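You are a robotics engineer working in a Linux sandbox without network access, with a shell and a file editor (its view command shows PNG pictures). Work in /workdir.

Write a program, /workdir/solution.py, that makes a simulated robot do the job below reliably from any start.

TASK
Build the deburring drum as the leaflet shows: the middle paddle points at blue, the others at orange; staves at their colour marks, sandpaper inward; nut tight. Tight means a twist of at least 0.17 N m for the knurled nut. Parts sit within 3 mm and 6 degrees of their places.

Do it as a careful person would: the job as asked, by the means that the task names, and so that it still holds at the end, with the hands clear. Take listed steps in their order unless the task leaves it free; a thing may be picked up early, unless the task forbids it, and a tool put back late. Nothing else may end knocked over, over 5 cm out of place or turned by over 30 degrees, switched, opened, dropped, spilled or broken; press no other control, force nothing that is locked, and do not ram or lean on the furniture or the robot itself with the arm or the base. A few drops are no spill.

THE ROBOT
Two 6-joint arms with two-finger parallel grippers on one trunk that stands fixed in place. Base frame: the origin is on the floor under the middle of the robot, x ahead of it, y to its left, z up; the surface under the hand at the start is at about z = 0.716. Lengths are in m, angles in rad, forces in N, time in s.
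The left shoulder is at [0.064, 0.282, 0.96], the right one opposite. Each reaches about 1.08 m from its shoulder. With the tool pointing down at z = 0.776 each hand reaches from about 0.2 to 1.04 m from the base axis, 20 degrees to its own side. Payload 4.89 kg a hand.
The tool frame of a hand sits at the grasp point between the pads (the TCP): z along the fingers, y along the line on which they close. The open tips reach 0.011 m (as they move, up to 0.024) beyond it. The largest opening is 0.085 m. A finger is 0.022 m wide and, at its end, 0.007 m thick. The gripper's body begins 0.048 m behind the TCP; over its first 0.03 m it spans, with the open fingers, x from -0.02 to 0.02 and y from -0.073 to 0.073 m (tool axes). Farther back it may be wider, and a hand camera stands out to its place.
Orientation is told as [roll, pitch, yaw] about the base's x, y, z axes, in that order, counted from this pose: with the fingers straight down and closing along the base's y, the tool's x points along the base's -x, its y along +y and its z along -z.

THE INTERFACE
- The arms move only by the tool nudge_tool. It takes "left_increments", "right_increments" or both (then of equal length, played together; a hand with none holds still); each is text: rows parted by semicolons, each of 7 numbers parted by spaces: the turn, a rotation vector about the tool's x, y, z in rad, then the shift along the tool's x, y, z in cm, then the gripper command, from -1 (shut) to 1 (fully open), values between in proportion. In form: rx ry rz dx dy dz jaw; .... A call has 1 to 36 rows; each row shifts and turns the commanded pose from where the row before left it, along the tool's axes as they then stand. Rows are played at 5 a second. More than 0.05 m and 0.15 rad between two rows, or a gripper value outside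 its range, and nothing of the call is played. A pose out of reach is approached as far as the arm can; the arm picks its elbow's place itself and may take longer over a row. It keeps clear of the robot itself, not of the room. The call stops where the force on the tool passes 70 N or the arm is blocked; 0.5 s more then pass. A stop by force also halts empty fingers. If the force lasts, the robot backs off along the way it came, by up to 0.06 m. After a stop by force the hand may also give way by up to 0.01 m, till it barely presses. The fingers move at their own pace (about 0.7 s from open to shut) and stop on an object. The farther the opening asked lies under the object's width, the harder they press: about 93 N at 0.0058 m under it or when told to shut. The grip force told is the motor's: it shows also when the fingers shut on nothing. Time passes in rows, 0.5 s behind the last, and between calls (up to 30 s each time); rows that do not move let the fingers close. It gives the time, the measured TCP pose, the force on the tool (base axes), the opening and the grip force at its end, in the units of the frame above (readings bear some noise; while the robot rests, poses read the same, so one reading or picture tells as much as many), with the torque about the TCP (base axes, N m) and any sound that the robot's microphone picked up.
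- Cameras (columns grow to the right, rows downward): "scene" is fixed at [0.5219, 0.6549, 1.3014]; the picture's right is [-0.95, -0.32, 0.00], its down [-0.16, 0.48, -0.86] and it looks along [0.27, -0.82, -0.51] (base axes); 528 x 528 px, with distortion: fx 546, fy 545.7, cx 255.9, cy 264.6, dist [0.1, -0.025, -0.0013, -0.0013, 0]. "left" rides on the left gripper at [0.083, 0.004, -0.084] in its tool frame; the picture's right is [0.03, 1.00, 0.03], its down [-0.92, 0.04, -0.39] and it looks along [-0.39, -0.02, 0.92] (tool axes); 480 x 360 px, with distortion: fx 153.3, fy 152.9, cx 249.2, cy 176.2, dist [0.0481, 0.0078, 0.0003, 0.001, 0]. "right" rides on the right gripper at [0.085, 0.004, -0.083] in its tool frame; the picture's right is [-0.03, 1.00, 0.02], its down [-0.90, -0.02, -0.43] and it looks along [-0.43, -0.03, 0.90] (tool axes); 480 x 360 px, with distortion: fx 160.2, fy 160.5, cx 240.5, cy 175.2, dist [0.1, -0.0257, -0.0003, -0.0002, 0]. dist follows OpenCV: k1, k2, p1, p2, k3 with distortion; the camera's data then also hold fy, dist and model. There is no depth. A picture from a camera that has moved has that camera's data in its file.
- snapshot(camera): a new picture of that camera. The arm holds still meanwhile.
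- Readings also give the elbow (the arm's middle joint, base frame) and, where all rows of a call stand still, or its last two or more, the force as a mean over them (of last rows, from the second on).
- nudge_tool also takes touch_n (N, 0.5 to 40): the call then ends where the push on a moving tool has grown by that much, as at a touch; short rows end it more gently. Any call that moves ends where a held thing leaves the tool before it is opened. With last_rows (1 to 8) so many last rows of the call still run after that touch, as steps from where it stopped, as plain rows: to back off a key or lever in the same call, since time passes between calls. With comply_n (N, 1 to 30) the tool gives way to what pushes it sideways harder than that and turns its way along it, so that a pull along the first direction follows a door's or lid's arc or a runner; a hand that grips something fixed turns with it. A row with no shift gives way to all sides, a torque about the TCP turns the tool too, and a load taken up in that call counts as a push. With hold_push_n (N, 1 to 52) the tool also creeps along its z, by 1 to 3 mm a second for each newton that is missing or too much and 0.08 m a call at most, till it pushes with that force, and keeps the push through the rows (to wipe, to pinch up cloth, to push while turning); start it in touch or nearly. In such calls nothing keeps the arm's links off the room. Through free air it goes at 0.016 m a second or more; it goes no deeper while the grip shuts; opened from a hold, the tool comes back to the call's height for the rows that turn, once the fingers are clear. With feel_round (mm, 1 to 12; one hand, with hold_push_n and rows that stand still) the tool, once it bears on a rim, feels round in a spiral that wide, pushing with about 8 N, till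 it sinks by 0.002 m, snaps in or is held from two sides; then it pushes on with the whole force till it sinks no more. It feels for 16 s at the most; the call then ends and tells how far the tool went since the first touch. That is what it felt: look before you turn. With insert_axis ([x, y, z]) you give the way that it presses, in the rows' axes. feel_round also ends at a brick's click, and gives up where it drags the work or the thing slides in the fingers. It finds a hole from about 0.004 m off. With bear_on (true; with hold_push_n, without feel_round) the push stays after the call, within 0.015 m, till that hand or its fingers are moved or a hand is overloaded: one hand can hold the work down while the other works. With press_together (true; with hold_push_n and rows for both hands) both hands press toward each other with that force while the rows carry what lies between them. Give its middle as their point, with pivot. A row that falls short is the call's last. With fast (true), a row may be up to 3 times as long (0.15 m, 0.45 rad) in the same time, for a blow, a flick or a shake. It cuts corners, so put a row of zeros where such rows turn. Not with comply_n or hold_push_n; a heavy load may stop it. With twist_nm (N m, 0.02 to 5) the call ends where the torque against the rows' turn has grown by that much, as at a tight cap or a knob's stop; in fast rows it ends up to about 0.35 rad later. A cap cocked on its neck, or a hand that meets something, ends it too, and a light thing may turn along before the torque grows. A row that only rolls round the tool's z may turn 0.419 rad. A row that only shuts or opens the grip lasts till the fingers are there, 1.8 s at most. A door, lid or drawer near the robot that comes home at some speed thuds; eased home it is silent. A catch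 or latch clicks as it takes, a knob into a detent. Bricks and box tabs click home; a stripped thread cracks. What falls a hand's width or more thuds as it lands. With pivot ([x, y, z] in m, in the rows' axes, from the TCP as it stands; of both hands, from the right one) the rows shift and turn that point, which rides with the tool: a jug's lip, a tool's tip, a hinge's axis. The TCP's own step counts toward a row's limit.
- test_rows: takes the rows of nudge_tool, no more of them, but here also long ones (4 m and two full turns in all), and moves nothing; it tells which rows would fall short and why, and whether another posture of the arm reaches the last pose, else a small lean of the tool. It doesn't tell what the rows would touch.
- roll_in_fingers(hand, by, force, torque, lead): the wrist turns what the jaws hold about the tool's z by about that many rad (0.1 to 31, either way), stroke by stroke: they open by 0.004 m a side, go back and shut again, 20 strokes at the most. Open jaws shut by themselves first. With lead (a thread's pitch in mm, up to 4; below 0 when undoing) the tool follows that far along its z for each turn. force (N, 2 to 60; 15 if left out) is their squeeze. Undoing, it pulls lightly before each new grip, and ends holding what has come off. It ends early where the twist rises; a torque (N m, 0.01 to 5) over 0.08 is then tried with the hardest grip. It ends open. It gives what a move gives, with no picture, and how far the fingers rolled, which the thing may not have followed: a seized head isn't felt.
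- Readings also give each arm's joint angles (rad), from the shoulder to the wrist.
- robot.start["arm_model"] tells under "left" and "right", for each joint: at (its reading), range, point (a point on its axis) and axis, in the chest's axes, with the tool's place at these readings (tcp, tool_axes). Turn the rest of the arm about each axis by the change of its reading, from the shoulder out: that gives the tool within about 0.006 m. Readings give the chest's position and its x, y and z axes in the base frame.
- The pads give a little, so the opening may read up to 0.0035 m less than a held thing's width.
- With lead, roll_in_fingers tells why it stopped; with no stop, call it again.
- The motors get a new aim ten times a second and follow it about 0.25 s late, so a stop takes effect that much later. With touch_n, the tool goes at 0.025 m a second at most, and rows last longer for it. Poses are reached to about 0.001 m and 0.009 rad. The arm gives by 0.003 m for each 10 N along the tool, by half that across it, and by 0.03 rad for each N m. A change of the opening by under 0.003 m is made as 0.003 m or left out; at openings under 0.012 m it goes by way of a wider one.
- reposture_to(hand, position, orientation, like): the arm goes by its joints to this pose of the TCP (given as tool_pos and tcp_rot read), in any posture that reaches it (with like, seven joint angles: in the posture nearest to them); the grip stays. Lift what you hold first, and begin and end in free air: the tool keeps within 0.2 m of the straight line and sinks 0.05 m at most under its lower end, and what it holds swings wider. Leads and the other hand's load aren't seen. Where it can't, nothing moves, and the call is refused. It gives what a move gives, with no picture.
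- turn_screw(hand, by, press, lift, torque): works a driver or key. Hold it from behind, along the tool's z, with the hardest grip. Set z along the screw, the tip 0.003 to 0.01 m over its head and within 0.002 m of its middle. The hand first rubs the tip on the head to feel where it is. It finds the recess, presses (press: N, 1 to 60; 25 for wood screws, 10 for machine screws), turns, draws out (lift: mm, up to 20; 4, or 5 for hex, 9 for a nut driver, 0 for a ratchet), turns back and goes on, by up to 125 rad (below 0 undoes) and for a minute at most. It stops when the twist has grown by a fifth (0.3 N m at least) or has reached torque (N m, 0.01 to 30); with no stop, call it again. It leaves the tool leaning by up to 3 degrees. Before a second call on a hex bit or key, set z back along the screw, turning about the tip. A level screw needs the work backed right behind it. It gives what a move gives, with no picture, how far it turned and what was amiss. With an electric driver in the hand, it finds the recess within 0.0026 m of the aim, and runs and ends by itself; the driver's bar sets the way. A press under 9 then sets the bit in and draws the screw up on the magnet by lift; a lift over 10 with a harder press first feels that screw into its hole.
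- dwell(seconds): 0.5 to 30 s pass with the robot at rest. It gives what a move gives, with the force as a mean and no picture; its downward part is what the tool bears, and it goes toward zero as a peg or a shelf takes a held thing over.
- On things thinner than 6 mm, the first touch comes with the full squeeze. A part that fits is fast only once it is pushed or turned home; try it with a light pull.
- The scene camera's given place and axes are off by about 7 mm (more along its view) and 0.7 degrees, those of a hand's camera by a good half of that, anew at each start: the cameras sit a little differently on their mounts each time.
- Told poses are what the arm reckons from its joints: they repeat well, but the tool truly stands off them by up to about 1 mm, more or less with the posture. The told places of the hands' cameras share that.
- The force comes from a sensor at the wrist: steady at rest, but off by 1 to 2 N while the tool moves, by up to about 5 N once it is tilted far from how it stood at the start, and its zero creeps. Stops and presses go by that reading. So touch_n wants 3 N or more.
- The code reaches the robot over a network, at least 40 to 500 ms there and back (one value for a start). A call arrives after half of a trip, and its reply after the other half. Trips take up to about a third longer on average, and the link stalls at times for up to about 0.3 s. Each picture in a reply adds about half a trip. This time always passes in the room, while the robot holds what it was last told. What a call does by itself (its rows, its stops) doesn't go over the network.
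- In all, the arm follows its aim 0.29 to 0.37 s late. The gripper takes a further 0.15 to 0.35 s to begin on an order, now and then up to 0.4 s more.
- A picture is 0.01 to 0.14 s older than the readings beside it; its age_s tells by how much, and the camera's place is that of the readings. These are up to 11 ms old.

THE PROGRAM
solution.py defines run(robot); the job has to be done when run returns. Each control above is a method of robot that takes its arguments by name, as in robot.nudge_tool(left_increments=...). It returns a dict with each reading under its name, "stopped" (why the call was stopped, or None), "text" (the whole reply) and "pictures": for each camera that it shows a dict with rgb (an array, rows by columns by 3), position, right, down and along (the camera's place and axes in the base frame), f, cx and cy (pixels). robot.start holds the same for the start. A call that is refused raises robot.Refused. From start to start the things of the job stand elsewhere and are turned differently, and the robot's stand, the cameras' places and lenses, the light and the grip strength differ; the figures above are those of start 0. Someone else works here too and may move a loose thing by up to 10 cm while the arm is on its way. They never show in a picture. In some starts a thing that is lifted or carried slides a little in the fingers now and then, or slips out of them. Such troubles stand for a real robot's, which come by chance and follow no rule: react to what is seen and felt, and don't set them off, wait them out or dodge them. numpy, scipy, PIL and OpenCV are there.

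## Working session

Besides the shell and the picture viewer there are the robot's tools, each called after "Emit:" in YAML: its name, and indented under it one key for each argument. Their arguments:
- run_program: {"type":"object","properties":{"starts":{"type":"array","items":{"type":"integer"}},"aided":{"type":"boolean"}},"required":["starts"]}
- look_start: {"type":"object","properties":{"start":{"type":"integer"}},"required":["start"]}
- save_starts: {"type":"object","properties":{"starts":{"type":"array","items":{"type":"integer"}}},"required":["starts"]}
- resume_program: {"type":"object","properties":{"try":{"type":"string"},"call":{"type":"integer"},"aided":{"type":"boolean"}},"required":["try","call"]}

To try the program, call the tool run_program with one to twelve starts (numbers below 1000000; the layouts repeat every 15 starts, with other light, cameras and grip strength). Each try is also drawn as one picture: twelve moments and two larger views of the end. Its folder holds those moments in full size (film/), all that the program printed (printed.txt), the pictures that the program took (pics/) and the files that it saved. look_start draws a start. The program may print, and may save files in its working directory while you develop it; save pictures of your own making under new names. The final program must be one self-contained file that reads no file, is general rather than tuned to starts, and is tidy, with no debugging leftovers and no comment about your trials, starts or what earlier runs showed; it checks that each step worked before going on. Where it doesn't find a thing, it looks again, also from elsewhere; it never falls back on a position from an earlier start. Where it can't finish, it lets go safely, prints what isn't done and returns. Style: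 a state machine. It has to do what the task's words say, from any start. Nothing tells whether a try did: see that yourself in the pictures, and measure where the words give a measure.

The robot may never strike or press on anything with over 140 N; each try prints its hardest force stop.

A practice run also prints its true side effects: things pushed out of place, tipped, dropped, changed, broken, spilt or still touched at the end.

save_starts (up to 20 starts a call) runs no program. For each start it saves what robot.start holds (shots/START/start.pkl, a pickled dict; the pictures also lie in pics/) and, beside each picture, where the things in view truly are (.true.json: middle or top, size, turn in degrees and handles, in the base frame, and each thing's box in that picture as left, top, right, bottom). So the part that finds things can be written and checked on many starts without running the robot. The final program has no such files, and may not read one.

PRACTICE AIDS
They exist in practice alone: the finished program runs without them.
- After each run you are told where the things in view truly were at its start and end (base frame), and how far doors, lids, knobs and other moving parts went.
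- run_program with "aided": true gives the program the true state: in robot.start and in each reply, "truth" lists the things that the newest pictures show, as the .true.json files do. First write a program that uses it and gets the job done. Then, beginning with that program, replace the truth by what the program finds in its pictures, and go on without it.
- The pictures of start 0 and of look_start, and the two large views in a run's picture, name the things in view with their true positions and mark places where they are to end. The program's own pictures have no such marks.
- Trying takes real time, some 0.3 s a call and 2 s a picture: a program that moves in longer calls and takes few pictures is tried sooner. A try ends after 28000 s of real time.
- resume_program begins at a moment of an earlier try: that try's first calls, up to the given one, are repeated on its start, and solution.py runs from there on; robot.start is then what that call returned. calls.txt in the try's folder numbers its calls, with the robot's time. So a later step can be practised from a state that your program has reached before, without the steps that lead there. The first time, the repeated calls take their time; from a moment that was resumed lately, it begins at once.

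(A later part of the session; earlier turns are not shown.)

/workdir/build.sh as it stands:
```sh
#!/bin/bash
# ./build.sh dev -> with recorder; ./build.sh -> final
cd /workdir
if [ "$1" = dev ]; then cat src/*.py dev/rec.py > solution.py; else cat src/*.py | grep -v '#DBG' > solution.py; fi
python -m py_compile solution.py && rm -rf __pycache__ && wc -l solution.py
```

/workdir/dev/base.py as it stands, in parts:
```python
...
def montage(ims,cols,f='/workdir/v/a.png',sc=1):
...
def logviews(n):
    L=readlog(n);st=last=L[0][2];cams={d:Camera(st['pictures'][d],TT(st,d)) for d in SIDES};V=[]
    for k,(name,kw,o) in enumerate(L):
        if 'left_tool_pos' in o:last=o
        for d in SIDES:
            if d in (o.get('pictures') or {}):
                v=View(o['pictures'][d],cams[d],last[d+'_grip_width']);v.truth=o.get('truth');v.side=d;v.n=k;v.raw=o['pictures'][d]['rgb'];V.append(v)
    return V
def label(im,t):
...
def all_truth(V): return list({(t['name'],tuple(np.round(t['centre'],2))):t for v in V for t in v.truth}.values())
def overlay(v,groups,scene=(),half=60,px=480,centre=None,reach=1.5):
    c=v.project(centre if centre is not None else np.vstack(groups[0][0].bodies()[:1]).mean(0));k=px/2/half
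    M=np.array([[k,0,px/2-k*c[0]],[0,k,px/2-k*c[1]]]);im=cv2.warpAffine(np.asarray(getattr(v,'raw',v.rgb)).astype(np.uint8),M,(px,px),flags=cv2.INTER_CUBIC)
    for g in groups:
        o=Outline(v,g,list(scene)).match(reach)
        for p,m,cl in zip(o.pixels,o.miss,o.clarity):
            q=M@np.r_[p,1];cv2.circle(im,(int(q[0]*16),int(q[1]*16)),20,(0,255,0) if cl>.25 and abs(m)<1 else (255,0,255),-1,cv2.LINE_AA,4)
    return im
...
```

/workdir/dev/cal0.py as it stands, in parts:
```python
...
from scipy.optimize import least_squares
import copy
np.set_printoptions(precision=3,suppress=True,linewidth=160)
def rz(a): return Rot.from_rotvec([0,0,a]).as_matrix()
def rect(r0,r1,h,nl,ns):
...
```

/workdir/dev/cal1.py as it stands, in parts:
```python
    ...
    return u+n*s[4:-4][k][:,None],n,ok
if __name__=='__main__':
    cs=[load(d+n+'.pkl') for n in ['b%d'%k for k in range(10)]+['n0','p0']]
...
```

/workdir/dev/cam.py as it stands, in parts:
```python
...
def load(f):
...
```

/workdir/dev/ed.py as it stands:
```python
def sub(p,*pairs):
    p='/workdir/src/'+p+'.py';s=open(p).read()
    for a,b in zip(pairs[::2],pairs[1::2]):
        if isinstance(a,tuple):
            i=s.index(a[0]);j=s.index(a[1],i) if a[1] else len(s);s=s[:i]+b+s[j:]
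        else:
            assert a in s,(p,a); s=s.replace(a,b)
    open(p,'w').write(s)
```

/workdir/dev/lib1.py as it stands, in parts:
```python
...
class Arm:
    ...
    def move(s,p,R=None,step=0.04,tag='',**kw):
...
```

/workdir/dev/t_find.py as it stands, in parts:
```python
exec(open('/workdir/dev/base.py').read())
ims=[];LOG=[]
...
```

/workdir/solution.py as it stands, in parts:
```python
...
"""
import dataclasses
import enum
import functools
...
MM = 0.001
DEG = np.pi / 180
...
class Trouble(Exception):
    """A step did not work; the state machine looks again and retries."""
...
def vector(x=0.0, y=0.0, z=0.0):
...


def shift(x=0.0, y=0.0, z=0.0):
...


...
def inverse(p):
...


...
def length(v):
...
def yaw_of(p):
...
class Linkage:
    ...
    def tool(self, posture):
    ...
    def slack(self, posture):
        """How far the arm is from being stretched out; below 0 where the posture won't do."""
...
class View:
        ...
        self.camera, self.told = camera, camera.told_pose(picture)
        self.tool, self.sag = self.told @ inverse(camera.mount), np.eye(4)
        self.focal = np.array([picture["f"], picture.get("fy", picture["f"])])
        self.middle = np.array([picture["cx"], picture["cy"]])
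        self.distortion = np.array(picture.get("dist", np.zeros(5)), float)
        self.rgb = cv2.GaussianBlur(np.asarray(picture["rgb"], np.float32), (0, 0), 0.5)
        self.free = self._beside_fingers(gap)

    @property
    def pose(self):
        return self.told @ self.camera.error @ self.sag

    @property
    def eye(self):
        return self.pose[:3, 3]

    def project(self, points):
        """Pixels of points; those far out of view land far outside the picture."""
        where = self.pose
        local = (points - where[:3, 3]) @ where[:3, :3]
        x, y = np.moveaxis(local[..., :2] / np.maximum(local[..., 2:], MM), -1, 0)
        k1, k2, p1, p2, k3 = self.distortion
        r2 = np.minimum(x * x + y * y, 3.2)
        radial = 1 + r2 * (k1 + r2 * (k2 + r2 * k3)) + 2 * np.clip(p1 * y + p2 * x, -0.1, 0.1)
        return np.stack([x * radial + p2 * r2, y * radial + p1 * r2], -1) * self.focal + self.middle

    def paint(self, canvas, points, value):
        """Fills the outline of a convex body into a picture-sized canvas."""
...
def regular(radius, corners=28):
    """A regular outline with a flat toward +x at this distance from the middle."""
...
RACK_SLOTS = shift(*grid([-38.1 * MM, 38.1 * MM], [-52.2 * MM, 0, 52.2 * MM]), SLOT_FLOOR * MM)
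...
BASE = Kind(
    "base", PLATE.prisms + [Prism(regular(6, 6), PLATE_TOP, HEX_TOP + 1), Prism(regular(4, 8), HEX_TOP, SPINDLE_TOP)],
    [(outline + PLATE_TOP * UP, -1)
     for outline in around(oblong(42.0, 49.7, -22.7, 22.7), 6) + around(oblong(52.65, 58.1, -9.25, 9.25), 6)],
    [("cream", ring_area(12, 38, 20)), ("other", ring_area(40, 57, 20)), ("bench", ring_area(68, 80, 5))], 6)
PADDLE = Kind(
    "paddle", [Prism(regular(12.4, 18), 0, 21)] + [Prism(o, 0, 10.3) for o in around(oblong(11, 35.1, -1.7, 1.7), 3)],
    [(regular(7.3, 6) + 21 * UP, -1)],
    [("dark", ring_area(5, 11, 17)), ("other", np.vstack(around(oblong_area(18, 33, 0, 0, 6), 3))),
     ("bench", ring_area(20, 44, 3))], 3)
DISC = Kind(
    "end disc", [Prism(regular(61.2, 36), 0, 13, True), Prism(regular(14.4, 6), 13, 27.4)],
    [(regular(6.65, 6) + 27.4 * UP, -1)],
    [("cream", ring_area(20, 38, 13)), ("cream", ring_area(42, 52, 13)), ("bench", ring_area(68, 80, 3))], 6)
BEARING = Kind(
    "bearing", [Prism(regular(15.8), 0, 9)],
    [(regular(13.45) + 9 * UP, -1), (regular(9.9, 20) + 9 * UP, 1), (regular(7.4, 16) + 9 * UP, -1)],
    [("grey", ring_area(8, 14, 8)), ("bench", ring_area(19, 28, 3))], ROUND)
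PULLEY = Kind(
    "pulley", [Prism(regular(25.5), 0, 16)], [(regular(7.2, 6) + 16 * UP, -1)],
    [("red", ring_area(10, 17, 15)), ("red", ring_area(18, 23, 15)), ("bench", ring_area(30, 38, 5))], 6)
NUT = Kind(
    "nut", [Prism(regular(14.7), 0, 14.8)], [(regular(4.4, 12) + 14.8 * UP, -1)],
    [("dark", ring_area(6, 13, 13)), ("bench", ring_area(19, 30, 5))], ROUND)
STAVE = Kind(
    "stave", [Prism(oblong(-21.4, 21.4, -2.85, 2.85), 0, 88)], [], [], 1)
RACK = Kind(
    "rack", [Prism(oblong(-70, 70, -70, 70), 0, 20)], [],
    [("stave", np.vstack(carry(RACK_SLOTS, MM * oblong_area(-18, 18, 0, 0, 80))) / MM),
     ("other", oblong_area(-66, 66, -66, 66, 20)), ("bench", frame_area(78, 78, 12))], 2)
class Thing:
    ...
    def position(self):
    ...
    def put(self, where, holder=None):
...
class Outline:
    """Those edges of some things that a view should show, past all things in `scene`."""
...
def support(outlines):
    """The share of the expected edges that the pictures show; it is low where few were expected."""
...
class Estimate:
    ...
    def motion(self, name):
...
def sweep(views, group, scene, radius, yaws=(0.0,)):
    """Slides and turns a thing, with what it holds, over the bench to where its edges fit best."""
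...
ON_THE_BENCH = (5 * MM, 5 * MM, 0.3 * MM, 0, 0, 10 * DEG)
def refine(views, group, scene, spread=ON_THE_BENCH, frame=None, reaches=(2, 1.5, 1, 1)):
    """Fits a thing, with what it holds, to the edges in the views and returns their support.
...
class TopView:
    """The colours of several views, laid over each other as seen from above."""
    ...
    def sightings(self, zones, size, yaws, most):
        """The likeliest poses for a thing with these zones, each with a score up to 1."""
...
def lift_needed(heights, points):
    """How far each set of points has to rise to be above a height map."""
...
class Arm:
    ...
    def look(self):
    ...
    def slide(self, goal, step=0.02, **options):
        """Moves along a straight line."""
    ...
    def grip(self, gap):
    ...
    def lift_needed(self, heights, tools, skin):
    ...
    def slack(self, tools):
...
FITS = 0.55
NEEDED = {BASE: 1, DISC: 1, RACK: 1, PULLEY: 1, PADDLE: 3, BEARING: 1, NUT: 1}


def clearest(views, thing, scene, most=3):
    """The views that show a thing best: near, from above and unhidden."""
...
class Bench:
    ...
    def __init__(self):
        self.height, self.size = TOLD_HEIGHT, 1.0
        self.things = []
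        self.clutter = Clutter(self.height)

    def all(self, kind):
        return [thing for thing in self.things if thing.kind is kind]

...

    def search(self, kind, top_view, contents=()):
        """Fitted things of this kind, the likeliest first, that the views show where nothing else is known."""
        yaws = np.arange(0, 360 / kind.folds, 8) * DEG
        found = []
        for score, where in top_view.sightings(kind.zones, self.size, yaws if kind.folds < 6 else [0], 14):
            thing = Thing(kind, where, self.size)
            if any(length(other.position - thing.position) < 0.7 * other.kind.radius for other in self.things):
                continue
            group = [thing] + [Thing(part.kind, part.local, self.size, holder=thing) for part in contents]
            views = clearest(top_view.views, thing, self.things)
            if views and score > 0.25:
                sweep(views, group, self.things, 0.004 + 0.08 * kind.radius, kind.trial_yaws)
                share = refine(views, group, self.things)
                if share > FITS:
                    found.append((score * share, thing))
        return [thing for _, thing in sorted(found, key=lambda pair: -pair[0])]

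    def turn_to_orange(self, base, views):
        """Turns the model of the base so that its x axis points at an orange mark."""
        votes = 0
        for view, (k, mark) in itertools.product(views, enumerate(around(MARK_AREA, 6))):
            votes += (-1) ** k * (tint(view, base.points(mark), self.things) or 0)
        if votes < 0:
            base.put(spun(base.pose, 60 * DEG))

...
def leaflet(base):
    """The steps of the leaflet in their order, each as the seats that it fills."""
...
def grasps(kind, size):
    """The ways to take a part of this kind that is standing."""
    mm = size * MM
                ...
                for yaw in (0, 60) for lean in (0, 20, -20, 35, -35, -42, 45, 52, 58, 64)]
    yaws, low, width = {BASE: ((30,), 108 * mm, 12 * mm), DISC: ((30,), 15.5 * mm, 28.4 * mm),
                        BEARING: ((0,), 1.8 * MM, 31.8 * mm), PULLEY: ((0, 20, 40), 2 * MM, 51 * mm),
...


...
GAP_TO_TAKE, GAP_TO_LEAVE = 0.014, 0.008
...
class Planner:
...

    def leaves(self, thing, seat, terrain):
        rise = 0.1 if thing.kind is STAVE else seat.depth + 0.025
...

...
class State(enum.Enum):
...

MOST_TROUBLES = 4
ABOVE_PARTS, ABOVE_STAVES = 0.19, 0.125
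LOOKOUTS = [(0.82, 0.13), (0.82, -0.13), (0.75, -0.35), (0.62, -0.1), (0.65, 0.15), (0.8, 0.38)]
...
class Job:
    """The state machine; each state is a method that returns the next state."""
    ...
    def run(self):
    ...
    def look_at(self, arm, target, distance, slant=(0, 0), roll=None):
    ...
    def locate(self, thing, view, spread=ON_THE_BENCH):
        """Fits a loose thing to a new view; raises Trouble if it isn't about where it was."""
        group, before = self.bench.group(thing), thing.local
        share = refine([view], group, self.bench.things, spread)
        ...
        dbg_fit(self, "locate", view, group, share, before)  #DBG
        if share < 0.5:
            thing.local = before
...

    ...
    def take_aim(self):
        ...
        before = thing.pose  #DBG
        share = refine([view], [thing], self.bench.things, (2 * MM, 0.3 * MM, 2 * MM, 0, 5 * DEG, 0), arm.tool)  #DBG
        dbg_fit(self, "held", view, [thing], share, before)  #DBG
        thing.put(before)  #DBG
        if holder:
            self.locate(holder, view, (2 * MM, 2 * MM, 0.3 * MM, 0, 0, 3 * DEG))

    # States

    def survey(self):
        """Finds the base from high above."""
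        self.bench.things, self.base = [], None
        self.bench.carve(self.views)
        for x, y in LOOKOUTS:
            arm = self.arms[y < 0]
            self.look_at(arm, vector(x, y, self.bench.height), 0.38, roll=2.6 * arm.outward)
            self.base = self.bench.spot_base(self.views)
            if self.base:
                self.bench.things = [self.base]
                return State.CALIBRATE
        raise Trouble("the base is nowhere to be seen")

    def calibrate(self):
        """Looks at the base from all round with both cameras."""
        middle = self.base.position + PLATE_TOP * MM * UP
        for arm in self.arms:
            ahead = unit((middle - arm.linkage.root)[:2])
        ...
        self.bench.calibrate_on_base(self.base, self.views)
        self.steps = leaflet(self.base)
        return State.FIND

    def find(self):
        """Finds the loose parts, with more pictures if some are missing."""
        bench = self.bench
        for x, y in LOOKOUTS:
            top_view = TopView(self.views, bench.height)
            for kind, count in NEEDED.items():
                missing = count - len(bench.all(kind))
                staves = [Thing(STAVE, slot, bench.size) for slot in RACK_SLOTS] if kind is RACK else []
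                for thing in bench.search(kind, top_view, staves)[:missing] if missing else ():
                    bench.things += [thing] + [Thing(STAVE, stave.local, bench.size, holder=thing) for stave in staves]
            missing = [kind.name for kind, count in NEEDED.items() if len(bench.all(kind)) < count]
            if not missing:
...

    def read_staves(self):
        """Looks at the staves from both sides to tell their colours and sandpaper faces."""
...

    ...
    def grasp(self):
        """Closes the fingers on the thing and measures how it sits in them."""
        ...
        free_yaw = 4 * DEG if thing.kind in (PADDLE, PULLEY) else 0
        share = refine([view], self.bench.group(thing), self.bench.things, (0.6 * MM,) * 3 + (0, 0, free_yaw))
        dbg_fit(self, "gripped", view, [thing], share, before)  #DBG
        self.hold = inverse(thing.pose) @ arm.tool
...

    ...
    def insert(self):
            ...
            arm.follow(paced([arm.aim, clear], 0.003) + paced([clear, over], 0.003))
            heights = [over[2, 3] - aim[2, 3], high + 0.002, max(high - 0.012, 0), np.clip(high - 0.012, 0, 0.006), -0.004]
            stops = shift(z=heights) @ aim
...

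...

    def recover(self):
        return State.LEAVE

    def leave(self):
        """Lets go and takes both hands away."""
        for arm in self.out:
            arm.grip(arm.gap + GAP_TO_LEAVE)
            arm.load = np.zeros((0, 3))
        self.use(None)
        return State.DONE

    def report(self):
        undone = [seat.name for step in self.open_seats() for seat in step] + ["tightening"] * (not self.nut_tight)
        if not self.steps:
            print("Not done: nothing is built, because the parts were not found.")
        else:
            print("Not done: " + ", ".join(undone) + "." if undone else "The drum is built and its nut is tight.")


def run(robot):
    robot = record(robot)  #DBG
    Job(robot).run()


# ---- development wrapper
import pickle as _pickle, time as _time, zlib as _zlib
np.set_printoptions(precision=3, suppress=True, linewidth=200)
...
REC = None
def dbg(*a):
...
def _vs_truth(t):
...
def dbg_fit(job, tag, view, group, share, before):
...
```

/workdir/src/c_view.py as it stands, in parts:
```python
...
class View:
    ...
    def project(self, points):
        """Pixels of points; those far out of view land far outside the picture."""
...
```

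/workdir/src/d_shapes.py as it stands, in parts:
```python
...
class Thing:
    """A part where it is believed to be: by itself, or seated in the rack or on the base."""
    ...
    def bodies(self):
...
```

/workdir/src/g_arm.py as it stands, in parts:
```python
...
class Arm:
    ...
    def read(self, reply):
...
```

```bash
cd /workdir && export OMP_NUM_THREADS=1 OPENBLAS_NUM_THREADS=1 && cat > dev/fits.py <<'E'
exec(open('/workdir/dev/base.py').read())
KINDS={k.name:k for k in list(globals().values()) if isinstance(k,Kind)}
def readfits(d):
    f=open(d+'/fits.pkl','rb');F=[];V={v.n:v for v in logviews(d)}
    while True:
        try:x=pickle.load(f)
        except Exception:break
        x['view']=v=V[max(n for n in V if n<=x['n'])];v.camera.error,v.camera.bloom=x['cam']
        for k in('group','scene'):x[k]=[Thing(KINDS[n],p,s) for n,p,s in x[k]]
        F.append(x)
    return F
def fitpic(x,px=320):
    v=x['view'];P=v.project(np.vstack([b for t in x['group'] for b in t.bodies()]));P=np.clip(P,0,[480,360]);half=max(np.ptp(P,axis=0).max()*.6,25)
    c=(P.min(0)+P.max(0))/2;return label(overlay(v,[x['group']],x['scene'],half,px,pix=c),'%d %s %s %.2f'%(x['n'],x['tag'],x['group'][0],x['share']))
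def R(a): return sorted(glob.glob('/workdir/runs/*_start%s'%a if '_' not in a else '/workdir/runs/*%s'%a.replace('_','_start')))[-1]
if __name__=='__main__' and sys.argv[0].endswith('fits.py'):
    ims=[]
    for a in sys.argv[1].split(','):
        ims+=[fitpic(x) for x in readfits(R(a)) if eval(sys.argv[2],dict(x,kind=x['group'][0].kind.name))]
    montage(ims[:24],6)
E
sed -i 's/centre=None,reach=1.5):/centre=None,reach=1.5,pix=None):/; s/;k=px\/2\/half$/;k=px\/2\/half;c=c if pix is None else pix/' dev/base.py; grep -v 'locate base' runs/017_start22/dbg.txt | cut -c1-110 | sed 's/ -\?0\.0/ 0/g; s/orange //; s/blue //' | awk 'NR<48 || NR>80'; python dev/fits.py 22 "tag in('held','gripped')"
```

```text
[0 0] SURVEY
[3 10] CALIBRATE
[28 69] FIND
[28 69] READ_STAVES
[31 87] MOVE paddle -> lower paddle right lean 52 cost 0.9 cpu 11
[35 101]   locate paddle 0.80 [-0.5 0.1 0 0 0 -0.7] ERR [-0.5 -0.4 -0.7 -0.6]
[37 108] gap 26.599999999999998 26.967744911461462 [ 0.1 -0.7  0.4]
[38 108]   gripped paddle 0.66 [0.0 0.3 0.2 0 0 -0.2] ERR [0.2 0.5 -0.5 0.2]
[41 116]   held paddle 0.88 [-0.1 -0.2 1.1 2.6 1.5 0] ERR [-0.4 -0.4 0.8 0.2] tilt 2
[44 132] try [0 0] high 0.9 True [-2.6 -0.7 -0.3]
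[48 139]   seated paddle 0.86 [-0.0 -0.1 0 0 0 -0.3] ERR [0.7 0 -0.2 0.3]
[48 139] MOVE paddle -> middle paddle right lean 35 cost 0.4 cpu 11
[51 147]   locate paddle 0.82 [0.1 0.2 -0.1 0 0 -0.4] ERR [0.5 0 -0.5 -0.4]
[53 154] gap 27.7 26.967744911461462 [ 0.  -0.5  0.8]
[54 154]   gripped paddle 0.79 [-0.4 0.1 0 0 0 -0.2] ERR [-0.0 0.4 -0.5 -0.8]
[57 162]   held paddle 0.90 [0.1 -0.1 -0.7 0 -0.3 0] ERR [0.5 0.3 -0.8 -0.7]
[61 177] try [0 0] high 0 True [ 0.4 -1.3  1.1]
[65 184]   seated paddle 0.80 [0.0 0.3 0 0 0 0.1] ERR [1.1 0.5 0.2 -0.3]
[65 184] MOVE paddle -> upper paddle right lean 35 cost 0.4 cpu 11
[68 190]   locate paddle 0.84 [0.1 0.3 0 0 0 0.2] ERR [0.6 0.8 -0.6 0]
[70 197] gap 27.7 26.967744911461462 [ 0.9 -1.1  1. ]
[71 197]   gripped paddle 0.73 [-0.1 0.3 0.2 0 0 0.8] ERR [0.3 0.7 -0.4 0.7]
[74 206]   held paddle 0.74 [-0.7 0.6 1.1 -2.7 -1.5 0] ERR [-0.4 0 0.7 0.7]
[77 215] try [0 0] high 75.2 True [-2.1  0.2 -1.4]
[80 227] try [0.  1.1] high -0.3 True [-1.8 -0.6  0.5]
[84 233]   seated paddle 0.83 [-0.3 -0.2 0.4 0 0 -0.2] ERR [-0.2 -0.2 1.2 -0.2]
[84 233] MOVE stave -> orange stave left lean 30 cost 0.3 cpu 12
[88 248]   locate rack 0.92 [-0.2 0.2 -0.8 0 0 0] ERR [0.9 0.1 -1.3 -0.1]
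[90 255] gap 6.5 6.370333443652315 [0.6 1.5 0. ]
[91 255]   gripped stave 0.83 [0.5 -0.8 -0.5 0 0 0] ERR [0.4 -0.9 -2.4 -0.1]
[94 266]   held stave 0.77 [0.7 -0.7 0.2 0 -0.4 0] ERR [-0.3 0.1 -1.3 0.3]
[96 274] try [0 0] high 12.3 True [-1.6 -0.9  1. ]
[98 278] try [0.  1.1] high 12.1 True [-2.5 -1.5  0.5]
[100 282] try [1.  0.6] high 13.2 True [-2.1 -1.4  0.4]
[102 286] try [ 1.  -0.5] high 11.5 True [-1.7 -0.4 -0.1]
[104 290] try [ 0.  -1.1] high 12.1 True [-1.4 -0.6  0.7]
[106 297] try [-1.  -0.6] high -2.0 False [-1.3 -1.3  2.5]
[110 304]   seated stave 0.88 [-0.0 -0.4 0.2 -0.1 -0.1 -0.4] ERR [0.4 -0.5 -0.1 0.2]
[110 304] MOVE stave -> orange stave right lean 30 cost 0.4 cpu 12
[114 319]   locate rack 0.88 [0.1 -0.4 -0.1 0 0 -0.1] ERR [1.0 -0.3 -1.4 -0.1]
[116 326] gap 6.5 6.370333443652315 [-0.1 -1.7  0.8]
[117 326]   gripped stave 0.55 [0.9 0.3 0.3 0 0 0] ERR [0.8 0.8 -1.7 0.1]
[121 340]   held stave 0.64 [-5.6 0.6 -0.6 0 -2.9 0] ERR [-2.1 -0.2 -1.6 0.4]
[124 352] try [0 0] high -1.9 False [-1.7 -1.6  3.5]
[128 360]   seated stave 0.85 [-0.1 0 -0.3 -0.2 0.3 0.3] ERR [0.6 -0.1 -0.2 0.4]
[128 360] MOVE stave -> orange stave right lean 30 cost 0.3 cpu 12
[132 372]   locate rack 0.91 [0.5 0.6 -0.2 0 0 0] ERR [1.5 0.3 -1.6 -0.2]
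[211 575] MOVE end disc -> end disc right lean 0 cost 0 cpu 14
[214 583]   locate end disc 0.93 [-0.3 -0.2 0.3 0 0 1.0] ERR [0.2 -0.4 0.7 1.0]
[216 590] gap 32.0 30.15291163328762 [-1.4  1.1  3. ]
[217 590]   gripped end disc 0.89 [-0.3 0.2 0.2 0 0 0] ERR [-0.5 0.1 0.9 0.7]
[220 597]   held end disc 0.93 [0.2 -0.2 -0.4 0.3 -0.5 0] ERR [0.1 -0.1 0.3 0.6]
[223 609] try [0 0] high 1.2 True [-0.1  0.1 -1.8]
[227 616]   seated end disc 0.84 [0.1 -0.1 0.6 0 0 -0.5] ERR [0.1 -0.1 0.3 0.8]
[227 616] MOVE bearing -> bearing right lean 0 cost 0 cpu 14
[230 624]   locate bearing 0.94 [0.1 0.1 0.1 0 0 0] ERR [1.0 0.2 0.1 0]
[232 632] gap 33.5 33.76276725135727 [-0.2  0.4  0.4]
[233 632]   gripped bearing 0.68 [-0.0 0.3 0.6 0 0 0] ERR [0.7 0 0.7 0]
[236 638]   held bearing 0.80 [0.2 0.2 0 0 0 0] ERR [0.9 0.7 -0.1 0]
[239 649] try [0 0] high 0.1 True [-0.3  0.3  0.7]
[243 655]   seated bearing 0.89 [-0.2 0.2 0.2 0 0 0] ERR [-0.0 -0.1 0.7 0]
[243 655] MOVE pulley -> pulley right lean 0 cost 0 cpu 14
[246 661]   locate pulley 0.92 [0.2 0.5 0 0 0 -1.2] ERR [0.5 0 -0.3 -1.7]
[248 668] gap 54.4 54.14783427104467 [0.1 0.5 0.3]
[249 668]   gripped pulley 0.86 [-0.4 0.2 0.3 0 0 0.4] ERR [0.1 0.7 0 -1.5]
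[250 671] ODD {'stopped': 'stopped in row 8 (right hand): the held thing left the tool; the commanded pose is 
[250 671] TROUBLE the right arm did not get there: stopped in row 8 (right hand): the held thing left the tool
[250 671] RECOVER
[250 671] LEAVE
```

View /workdir/v/a.png

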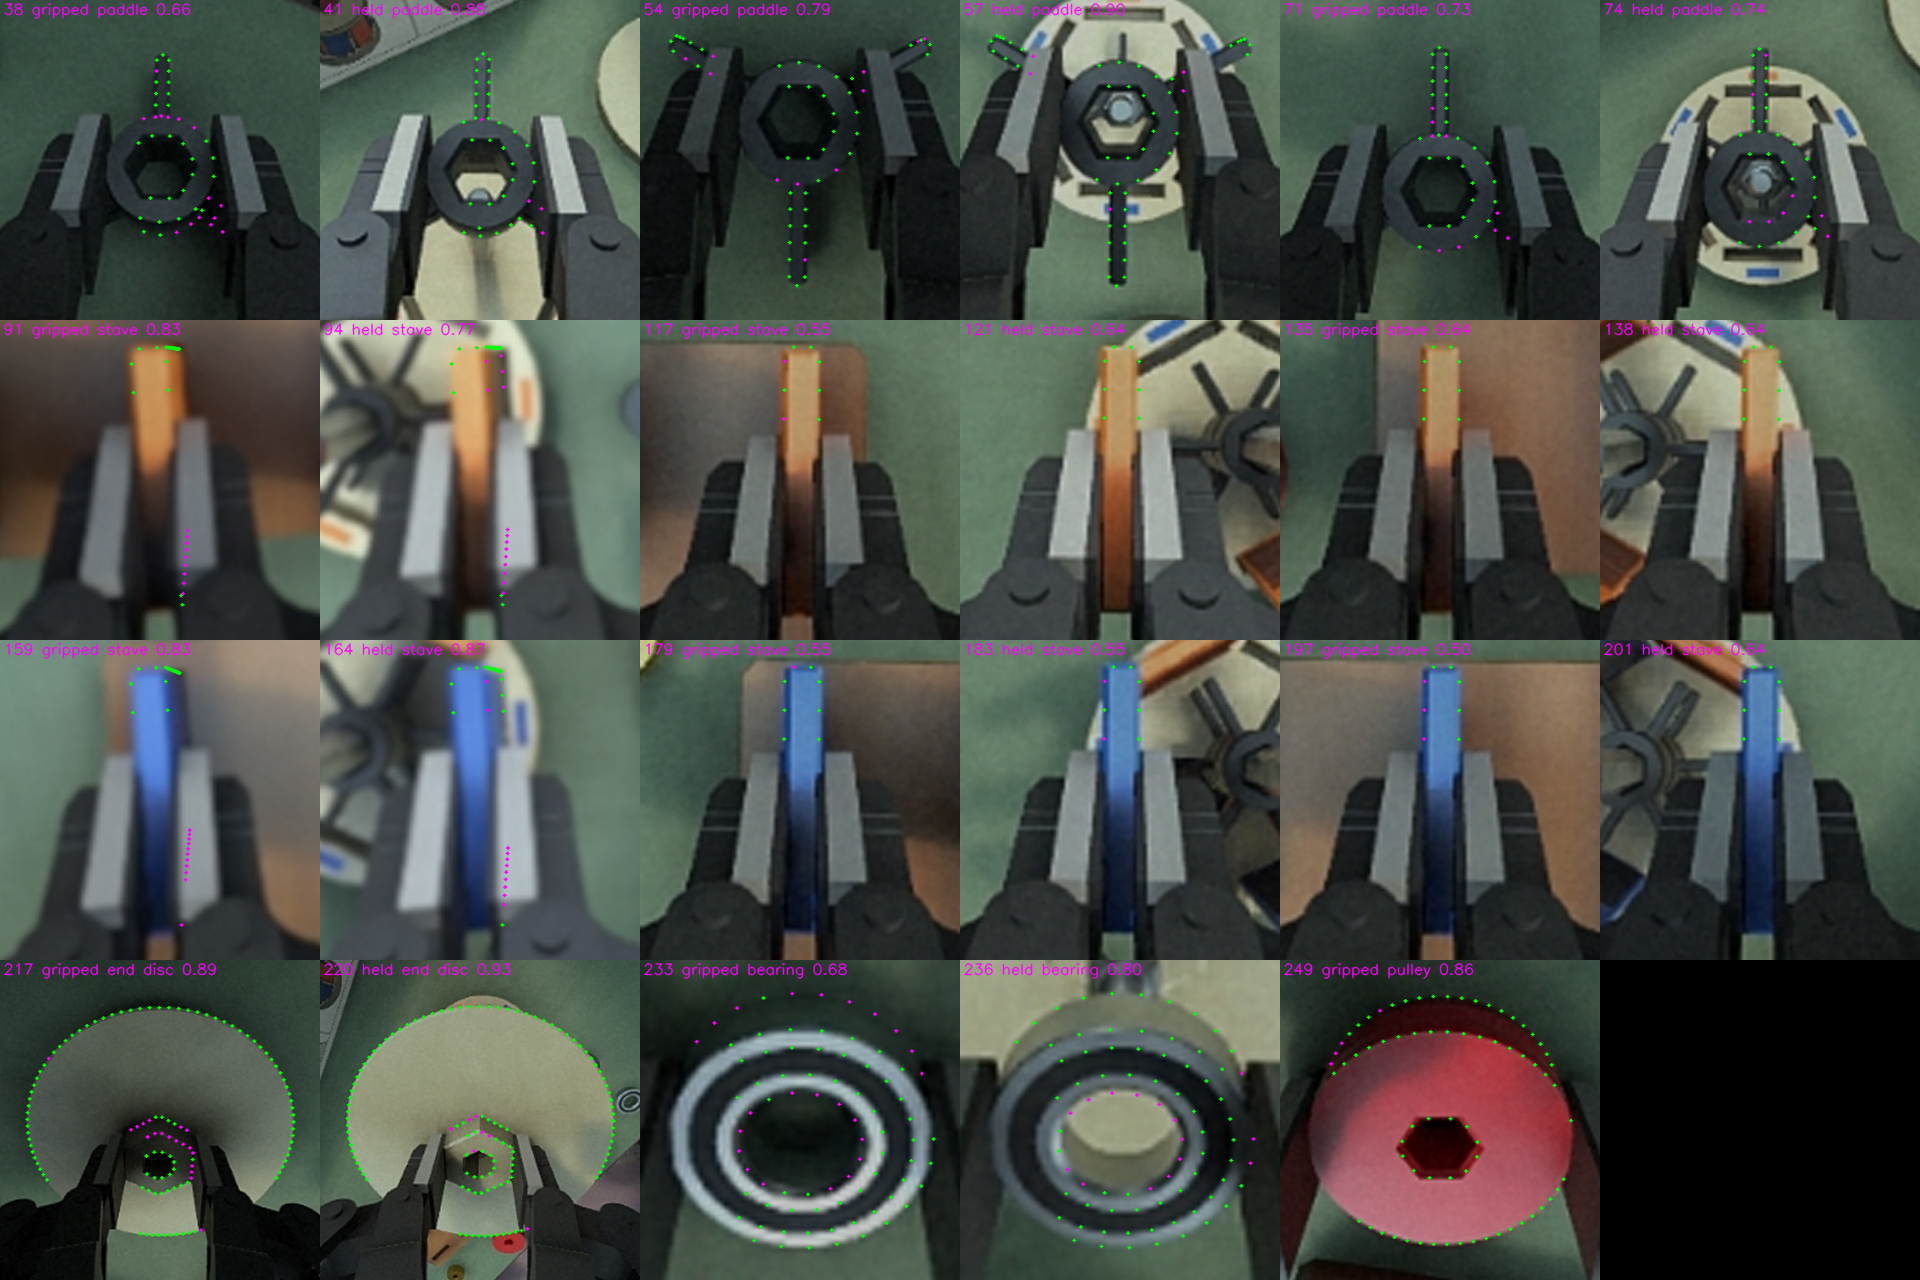

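```bash
cd /workdir && export OMP_NUM_THREADS=1 OPENBLAS_NUM_THREADS=1 && sed -i "s/v.camera.error,v.camera.bloom=x\['cam'\]/&;v.free=v._beside_fingers(v.gap)/" dev/fits.py && sed -i "s/v.side=d;/v.side=d;v.gap=last[d+'_grip_width'];/" dev/base.py && grep -E 'MOVE|try|locate base' runs/017_start20/dbg.txt | cut -c1-110 | sed 's/ -\?0\.0/ 0/g; s/orange //; s/blue //' | tail -32; python dev/fits.py 20 "tag=='locate' and n>100" && python -c "
import cv2;i=cv2.imread('/workdir/v/a.png');cv2.imwrite('/workdir/v/a.png',cv2.resize(i,None,fx=.8,fy=.8,interpolation=cv2.INTER_AREA))"
```

```text
[118 319]   locate base 0.88 [0.2 -0.7 0.3 0 0 0.1] ERR [-0.5 -2.0 0.9 0.4]
[118 319] MOVE stave -> orange stave left lean 38 cost 0.5 cpu 15
[128 345]   locate base 0.86 [-0.2 0.8 0 0 0 -0.1] ERR [-0.8 -1.3 0.9 0.3]
[130 353] try [0 0] high 11.5 True [-1.  -0.3  0.8]
[132 357] try [0.  1.1] high 13.2 True [-1.  -1.2  1.3]
[134 362] try [1.  0.6] high 12.0 True [-0.7 -1.3  1.8]
[136 366] try [ 1.  -0.5] high 11.7 True [ 0.4 -1.6  1.4]
[138 373] try [ 0.  -1.1] high -1.5 True [-0.9 -1.2  1.7]
[142 379]   locate base 0.86 [-0.3 0.3 0.3 0 0 0.3] ERR [-1.1 -1.0 1.2 -0.4]
[142 379] MOVE stave -> orange stave left lean 38 cost 0.6 cpu 15
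[151 401]   locate base 0.86 [-0.5 0.3 0.1 0 0 0.1] ERR [-1.6 -0.7 1.2 -0.3]
[154 413] try [0 0] high -1.9 False [-0.8  1.3  3.9]
[158 420]   locate base 0.86 [0.3 -0.3 -0.2 0 0 -0.1] ERR [-1.3 -1.0 1.0 -0.4]
[158 420] MOVE stave -> blue stave left lean 38 cost 0.5 cpu 16
[168 445]   locate base 0.88 [-0.3 -0.2 0 0 0 0.5] ERR [-1.7 -1.2 1.0 0]
[171 457] try [0 0] high -1.9 False [-1.3 -0.5  3.9]
[175 464]   locate base 0.85 [-0.3 -0.1 -0.2 0 0 0] ERR [-2.0 -1.4 0.8 0]
[175 464] MOVE stave -> blue stave left lean 30 cost 0.3 cpu 16
[186 491]   locate base 0.80 [0.1 0.5 0.2 0 0 0.1] ERR [-1.8 -0.9 1.0 0.1]
[188 500] try [0 0] high 11.3 True [0.3 0.6 1.2]
[190 504] try [0.  1.1] high 11.9 True [-0.8  1.2  1.5]
[192 508] try [1.  0.6] high 12.8 True [-1.   0.4  1.5]
[194 513] try [ 1.  -0.5] high 11.3 True [0.2 0.7 0.9]
[196 517] try [ 0.  -1.1] high 13.0 True [-1.   0.4  1.4]
[198 524] try [-1.  -0.6] high -2.0 False [-1.8  0.4  4.2]
[202 530]   locate base 0.80 [0.2 -0.2 0 0 0 0.1] ERR [-0.6 -1.1 1.0 0.2]
[202 530] MOVE stave -> blue stave left lean 38 cost 0.7 cpu 16
[213 557]   locate base 0.84 [0.3 -0.1 0.1 0 0 -0.1] ERR [-0.3 -1.2 1.2 0.1]
[216 569] try [0 0] high -2.1 False [ 0.2 -2.   1.5]
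[220 576]   locate base 0.80 [-0.3 0.2 -0.3 0 0 -0.1] ERR [-0.5 -0.9 0.9 0]
[220 576] MOVE end disc -> end disc right lean 30 cost 0.6 cpu 16
[230 603]   locate base 00 [0.0 0 0 0 0 0] ERR [-0.5 -0.9 0.9 0]
```

View /workdir/v/a.png

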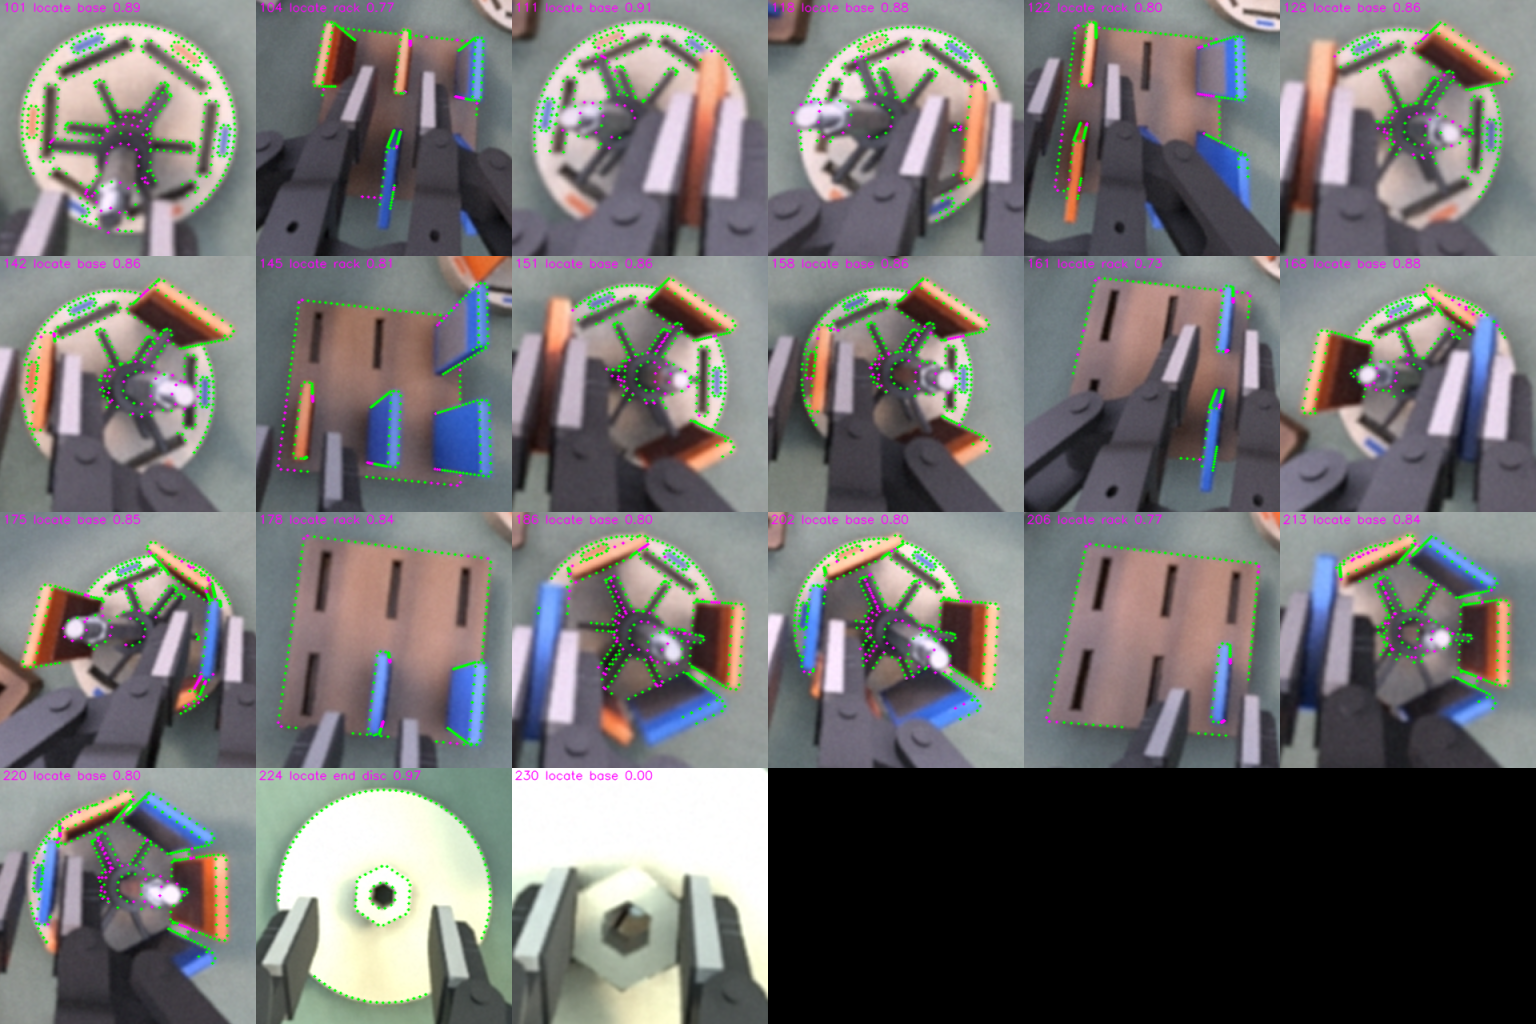

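```bash
cd /workdir && export OMP_NUM_THREADS=1 OPENBLAS_NUM_THREADS=1
python - <<'E'
exec(open('/workdir/dev/ed.py').read())
sub('a_geom',"import dataclasses\n","import copy\nimport dataclasses\n")
sub('c_view',"    def project(self, points):",'''    def moved(self, motion):
        """What the camera's place would be after this motion of the hand."""
        view = copy.copy(self)
        view.told, view.tool = motion @ self.told, motion @ self.tool
        return view

    def project(self, points):''')
sub('h_bench',("    def search(self","    def turn_to_orange"),'''    def fit(self, thing, views, radius=0.0, spread=ON_THE_BENCH):
        """Fits a loose thing, with what it holds, to the views and returns their support."""
        group, height = self.group(thing), thing.position[2]
        if radius:
            sweep(views, group, self.things, radius, thing.kind.trial_yaws)
        share = refine(views, group, self.things, spread)
        thing.put(shift(z=height - thing.position[2]) @ thing.pose)
        return share

    def search(self, thing, top_view):
        """Looks for a missing thing wherever nothing else is known to be, and tells whether it is found."""
        kind, last, fits = thing.kind, thing.pose, []
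        others = [other for other in self.things if other is not thing and other.holder is not thing]
        yaws = np.arange(0, 360 / kind.folds, 8) * DEG if kind.folds < 6 else [yaw_of(last)]
        self.missing.remove(thing)
        for score, where in top_view.sightings(kind.zones, self.size, yaws, 14):
            thing.put(where)
            if score > 0.25 and all(length(o.position - thing.position) > 0.7 * o.kind.radius for o in others):
                views = clearest(top_view.views, thing, others)
                share = self.fit(thing, views, 0.004 + 0.08 * kind.radius) if views else 0
                fits += [(score * share, thing.pose)] * (share > FITS)
        thing.put(max(fits, key=lambda fit: fit[0], default=(0, last))[1])
        if not fits:
            self.missing.append(thing)
        return bool(fits)

''',"        self.things = []\n","        self.stock, self.missing = [], []\n",
"    def all(self, kind):",'''    @property
    def things(self):
        """The things whose places are known."""
        return [thing for thing in self.stock if thing not in self.missing and thing.holder not in self.missing]

    def expect_parts(self):
        """Lists the loose parts and the full rack as things to be looked for."""
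        kinds = (RACK, DISC, PULLEY, PADDLE, PADDLE, PADDLE, BEARING, NUT)
        self.missing = [Thing(kind, np.eye(4), self.size) for kind in kinds]
        self.stock += self.missing + [Thing(STAVE, slot, self.size, holder=self.missing[0]) for slot in RACK_SLOTS]

    def all(self, kind):''',"NEEDED = {BASE: 1, DISC: 1, RACK: 1, PULLEY: 1, PADDLE: 3, BEARING: 1, NUT: 1}\n","",
"* (share > FITS)","if share > FITS else []")
sub('j_job',"MOST_TROUBLES = 4","MOST_TROUBLES = 6","self.bench.things, self.base = [], None","self.bench.stock, self.base = [], None","self.bench.things = [self.base]","self.bench.stock = [self.base]",
"        self.steps = leaflet(self.base)\n","        self.bench.expect_parts()\n        self.steps = leaflet(self.base)\n",
("        bench = self.bench\n        for x, y in LOOKOUTS:","    def read_staves"),'''        bench = self.bench
        for x, y in LOOKOUTS:
            top_view = TopView(self.views, bench.height)
            if all([bench.search(thing, top_view) for thing in list(bench.missing)]):
                return State.CHOOSE if self.planner else State.READ_STAVES
            self.look_at(self.arms[y < 0], vector(x, y, bench.height), 0.28)
        raise Trouble("not found: " + ", ".join(map(str, bench.missing)))

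''',
("        group, before = self.bench.group(thing), thing.local","        if share < 0.5:"),'''        before = thing.local
        share = self.bench.fit(thing, [view], spread=spread)
        if share < 0.7:
            first, thing.local = (share, thing.local), before
            second = self.bench.fit(thing, [view], 0.008, spread) - 0.1, thing.local
            share, thing.local = max(first, second, key=lambda fit: fit[0])
        dbg_fit(self, "locate", view, self.bench.group(thing), share, before)  #DBG
''',
'''        share = refine([view], [thing], self.bench.things, (2 * MM, 0.3''','''        dbg("  carried", thing, _vs_truth(thing), arm.gap)  #DBG
        share = refine([view], [thing], self.bench.things, (2 * MM, 0.3''',
'''        if holder:
            self.locate(holder, view, (2 * MM, 2 * MM, 0.3 * MM, 0, 0, 3 * DEG))
''','''        if holder:
            if self.in_view(holder, view, np.eye(4)) < 60:
                view = self.peek(holder, view)
            self.locate(holder, view, (2 * MM, 2 * MM, 0.3 * MM, 0, 0, 3 * DEG))

    def in_view(self, holder, view, motion):
        """How much of a holder's outline the camera would see past the held thing after this motion."""
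        self.move.thing.put(motion @ view.tool @ inverse(self.hold))
        return len(Outline(view.moved(motion), self.bench.group(holder), self.bench.things).points)

    def peek(self, holder, view):
        """A view of the holder from a little aside, for when the held thing hides it."""
        arm, thing, hover = self.move.arm, self.move.thing, self.move.arm.aim
        asides = shift(*np.vstack([regular(0.07, 12), regular(0.12, 12)]).T) @ shift(z=0.01)
        skin, terrain = np.vstack([arm.skin(arm.gap), arm.load]), self.bench.terrain([thing])
        free = (arm.slack(asides @ hover) > 0) & (arm.lift_needed(terrain.roomy, asides @ hover, skin) < 0)
        arm.slide(max(asides[free], key=lambda aside: self.in_view(holder, view, aside), default=np.eye(4)) @ hover)
        view = arm.look()
        thing.put(arm.tool @ inverse(self.hold))
        arm.slide(hover)
        return view
''',
'''        share = refine([view], self.bench.group(thing), self.bench.things, (0.6 * MM,) * 3 + (0, 0, free_yaw))
''','''        spread = (0.5 * MM, 0, 0, 0, 0, 0) if thing.kind is STAVE else (0.6 * MM, 0.6 * MM, 0.3 * MM, 0, 0, free_yaw)
        share = refine([view], self.bench.group(thing), self.bench.things, spread, thing.pose)
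''',"0.006), -0.004]","0.006), -0.007]",
("    def recover(self):","    def leave"),'''    def recover(self):
        """Lets go, backs off and looks again."""
        if self.planner is None:
            return State.SURVEY
        arm, thing, bench = self.move.arm, self.move.thing, self.bench
        if self.hold is not None and abs(arm.gap - self.move.grasp.width) < 0.003 and "left the tool" not in (REC.last["stopped"] or ""):
            return State.LEAVE
        arm.grip(max(arm.gap, self.move.grasp.width + GAP_TO_LEAVE))
        spot = vector(*arm.tool[:2, 3], bench.height)
        if self.hold is not None:
            bench.missing.append(thing)
        self.hold, arm.load, self.views = None, np.zeros((0, 3)), []
        self.look_at(arm, spot, 0.3)
        self.look_at(arm, spot, 0.25, (-0.5, 0))
        if thing.kind is STAVE and thing in bench.missing:
            self.look_at(arm, spot, 0.25, (-0.1, 0.5))
            self.look_at(arm, spot, 0.25, (-0.1, -0.5))
            return State.LEAVE
        for other in [other for other in bench.things if other.holder is None]:
            views = clearest(self.views, other, [])
            if views and bench.fit(other, views) < 0.5:
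                bench.missing.append(other)
        dbg("missing", [str(thing) for thing in bench.missing])  #DBG
        return State.FIND

''',"    Job(robot).run()\n","    Job(robot).run()\n    print(' ' * 3000)  #DBG\n")
sub('i_plan',"28.4 * mm","29.4 * mm")
E
./build.sh dev
cat > dev/sumrun.py <<'E'
import sys,glob,re
for d in sorted(sum([glob.glob('/workdir/runs/%03d_*'%int(a)) for a in sys.argv[1:]],[])):
    L=open(d+'/dbg.txt').read().split('\n');line=d.split('/')[-1].replace('start','')+':';odd=[];n=0
    for l in L+['[0 0] MOVE x -> x x lean 0 cost']:
        if 'MOVE' in l:
            m=re.search(r'MOVE (.*) -> (.*) (\w+) lean (\S+)',l);k=m[1].split()[-1][:2];line+=('x%d'%n if n!=1 and line[-1]!=':' else '')+(' %s%s%s'%(k if m[2] else k.upper(),m[3][0].upper(),m[4]) if k!='x' else '');n=0
        n+=' try ' in l
        if 'TROUBLE' in l or 'heard' in l or 'missing' in l or 'NOTE' in l: odd.append(l.replace('; the commanded pose is now the measured one','').replace('arm did not get there: stopped in ','')[:170])
        m=re.search(r'carried .*ERR \[(.*)\]( tilt (\d+))?',l)
        if m and (max(abs(float(x)) for x in m[1].split())>2.6 or int(m[3] or 0)>2): odd.append(l[:120])
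    print(line,'|',open(d+'/printed.txt').read().strip().split('\n')[-1][:40]);[print('     ',o) for o in odd[:9]]
E
```

```text
1746 solution.py
```

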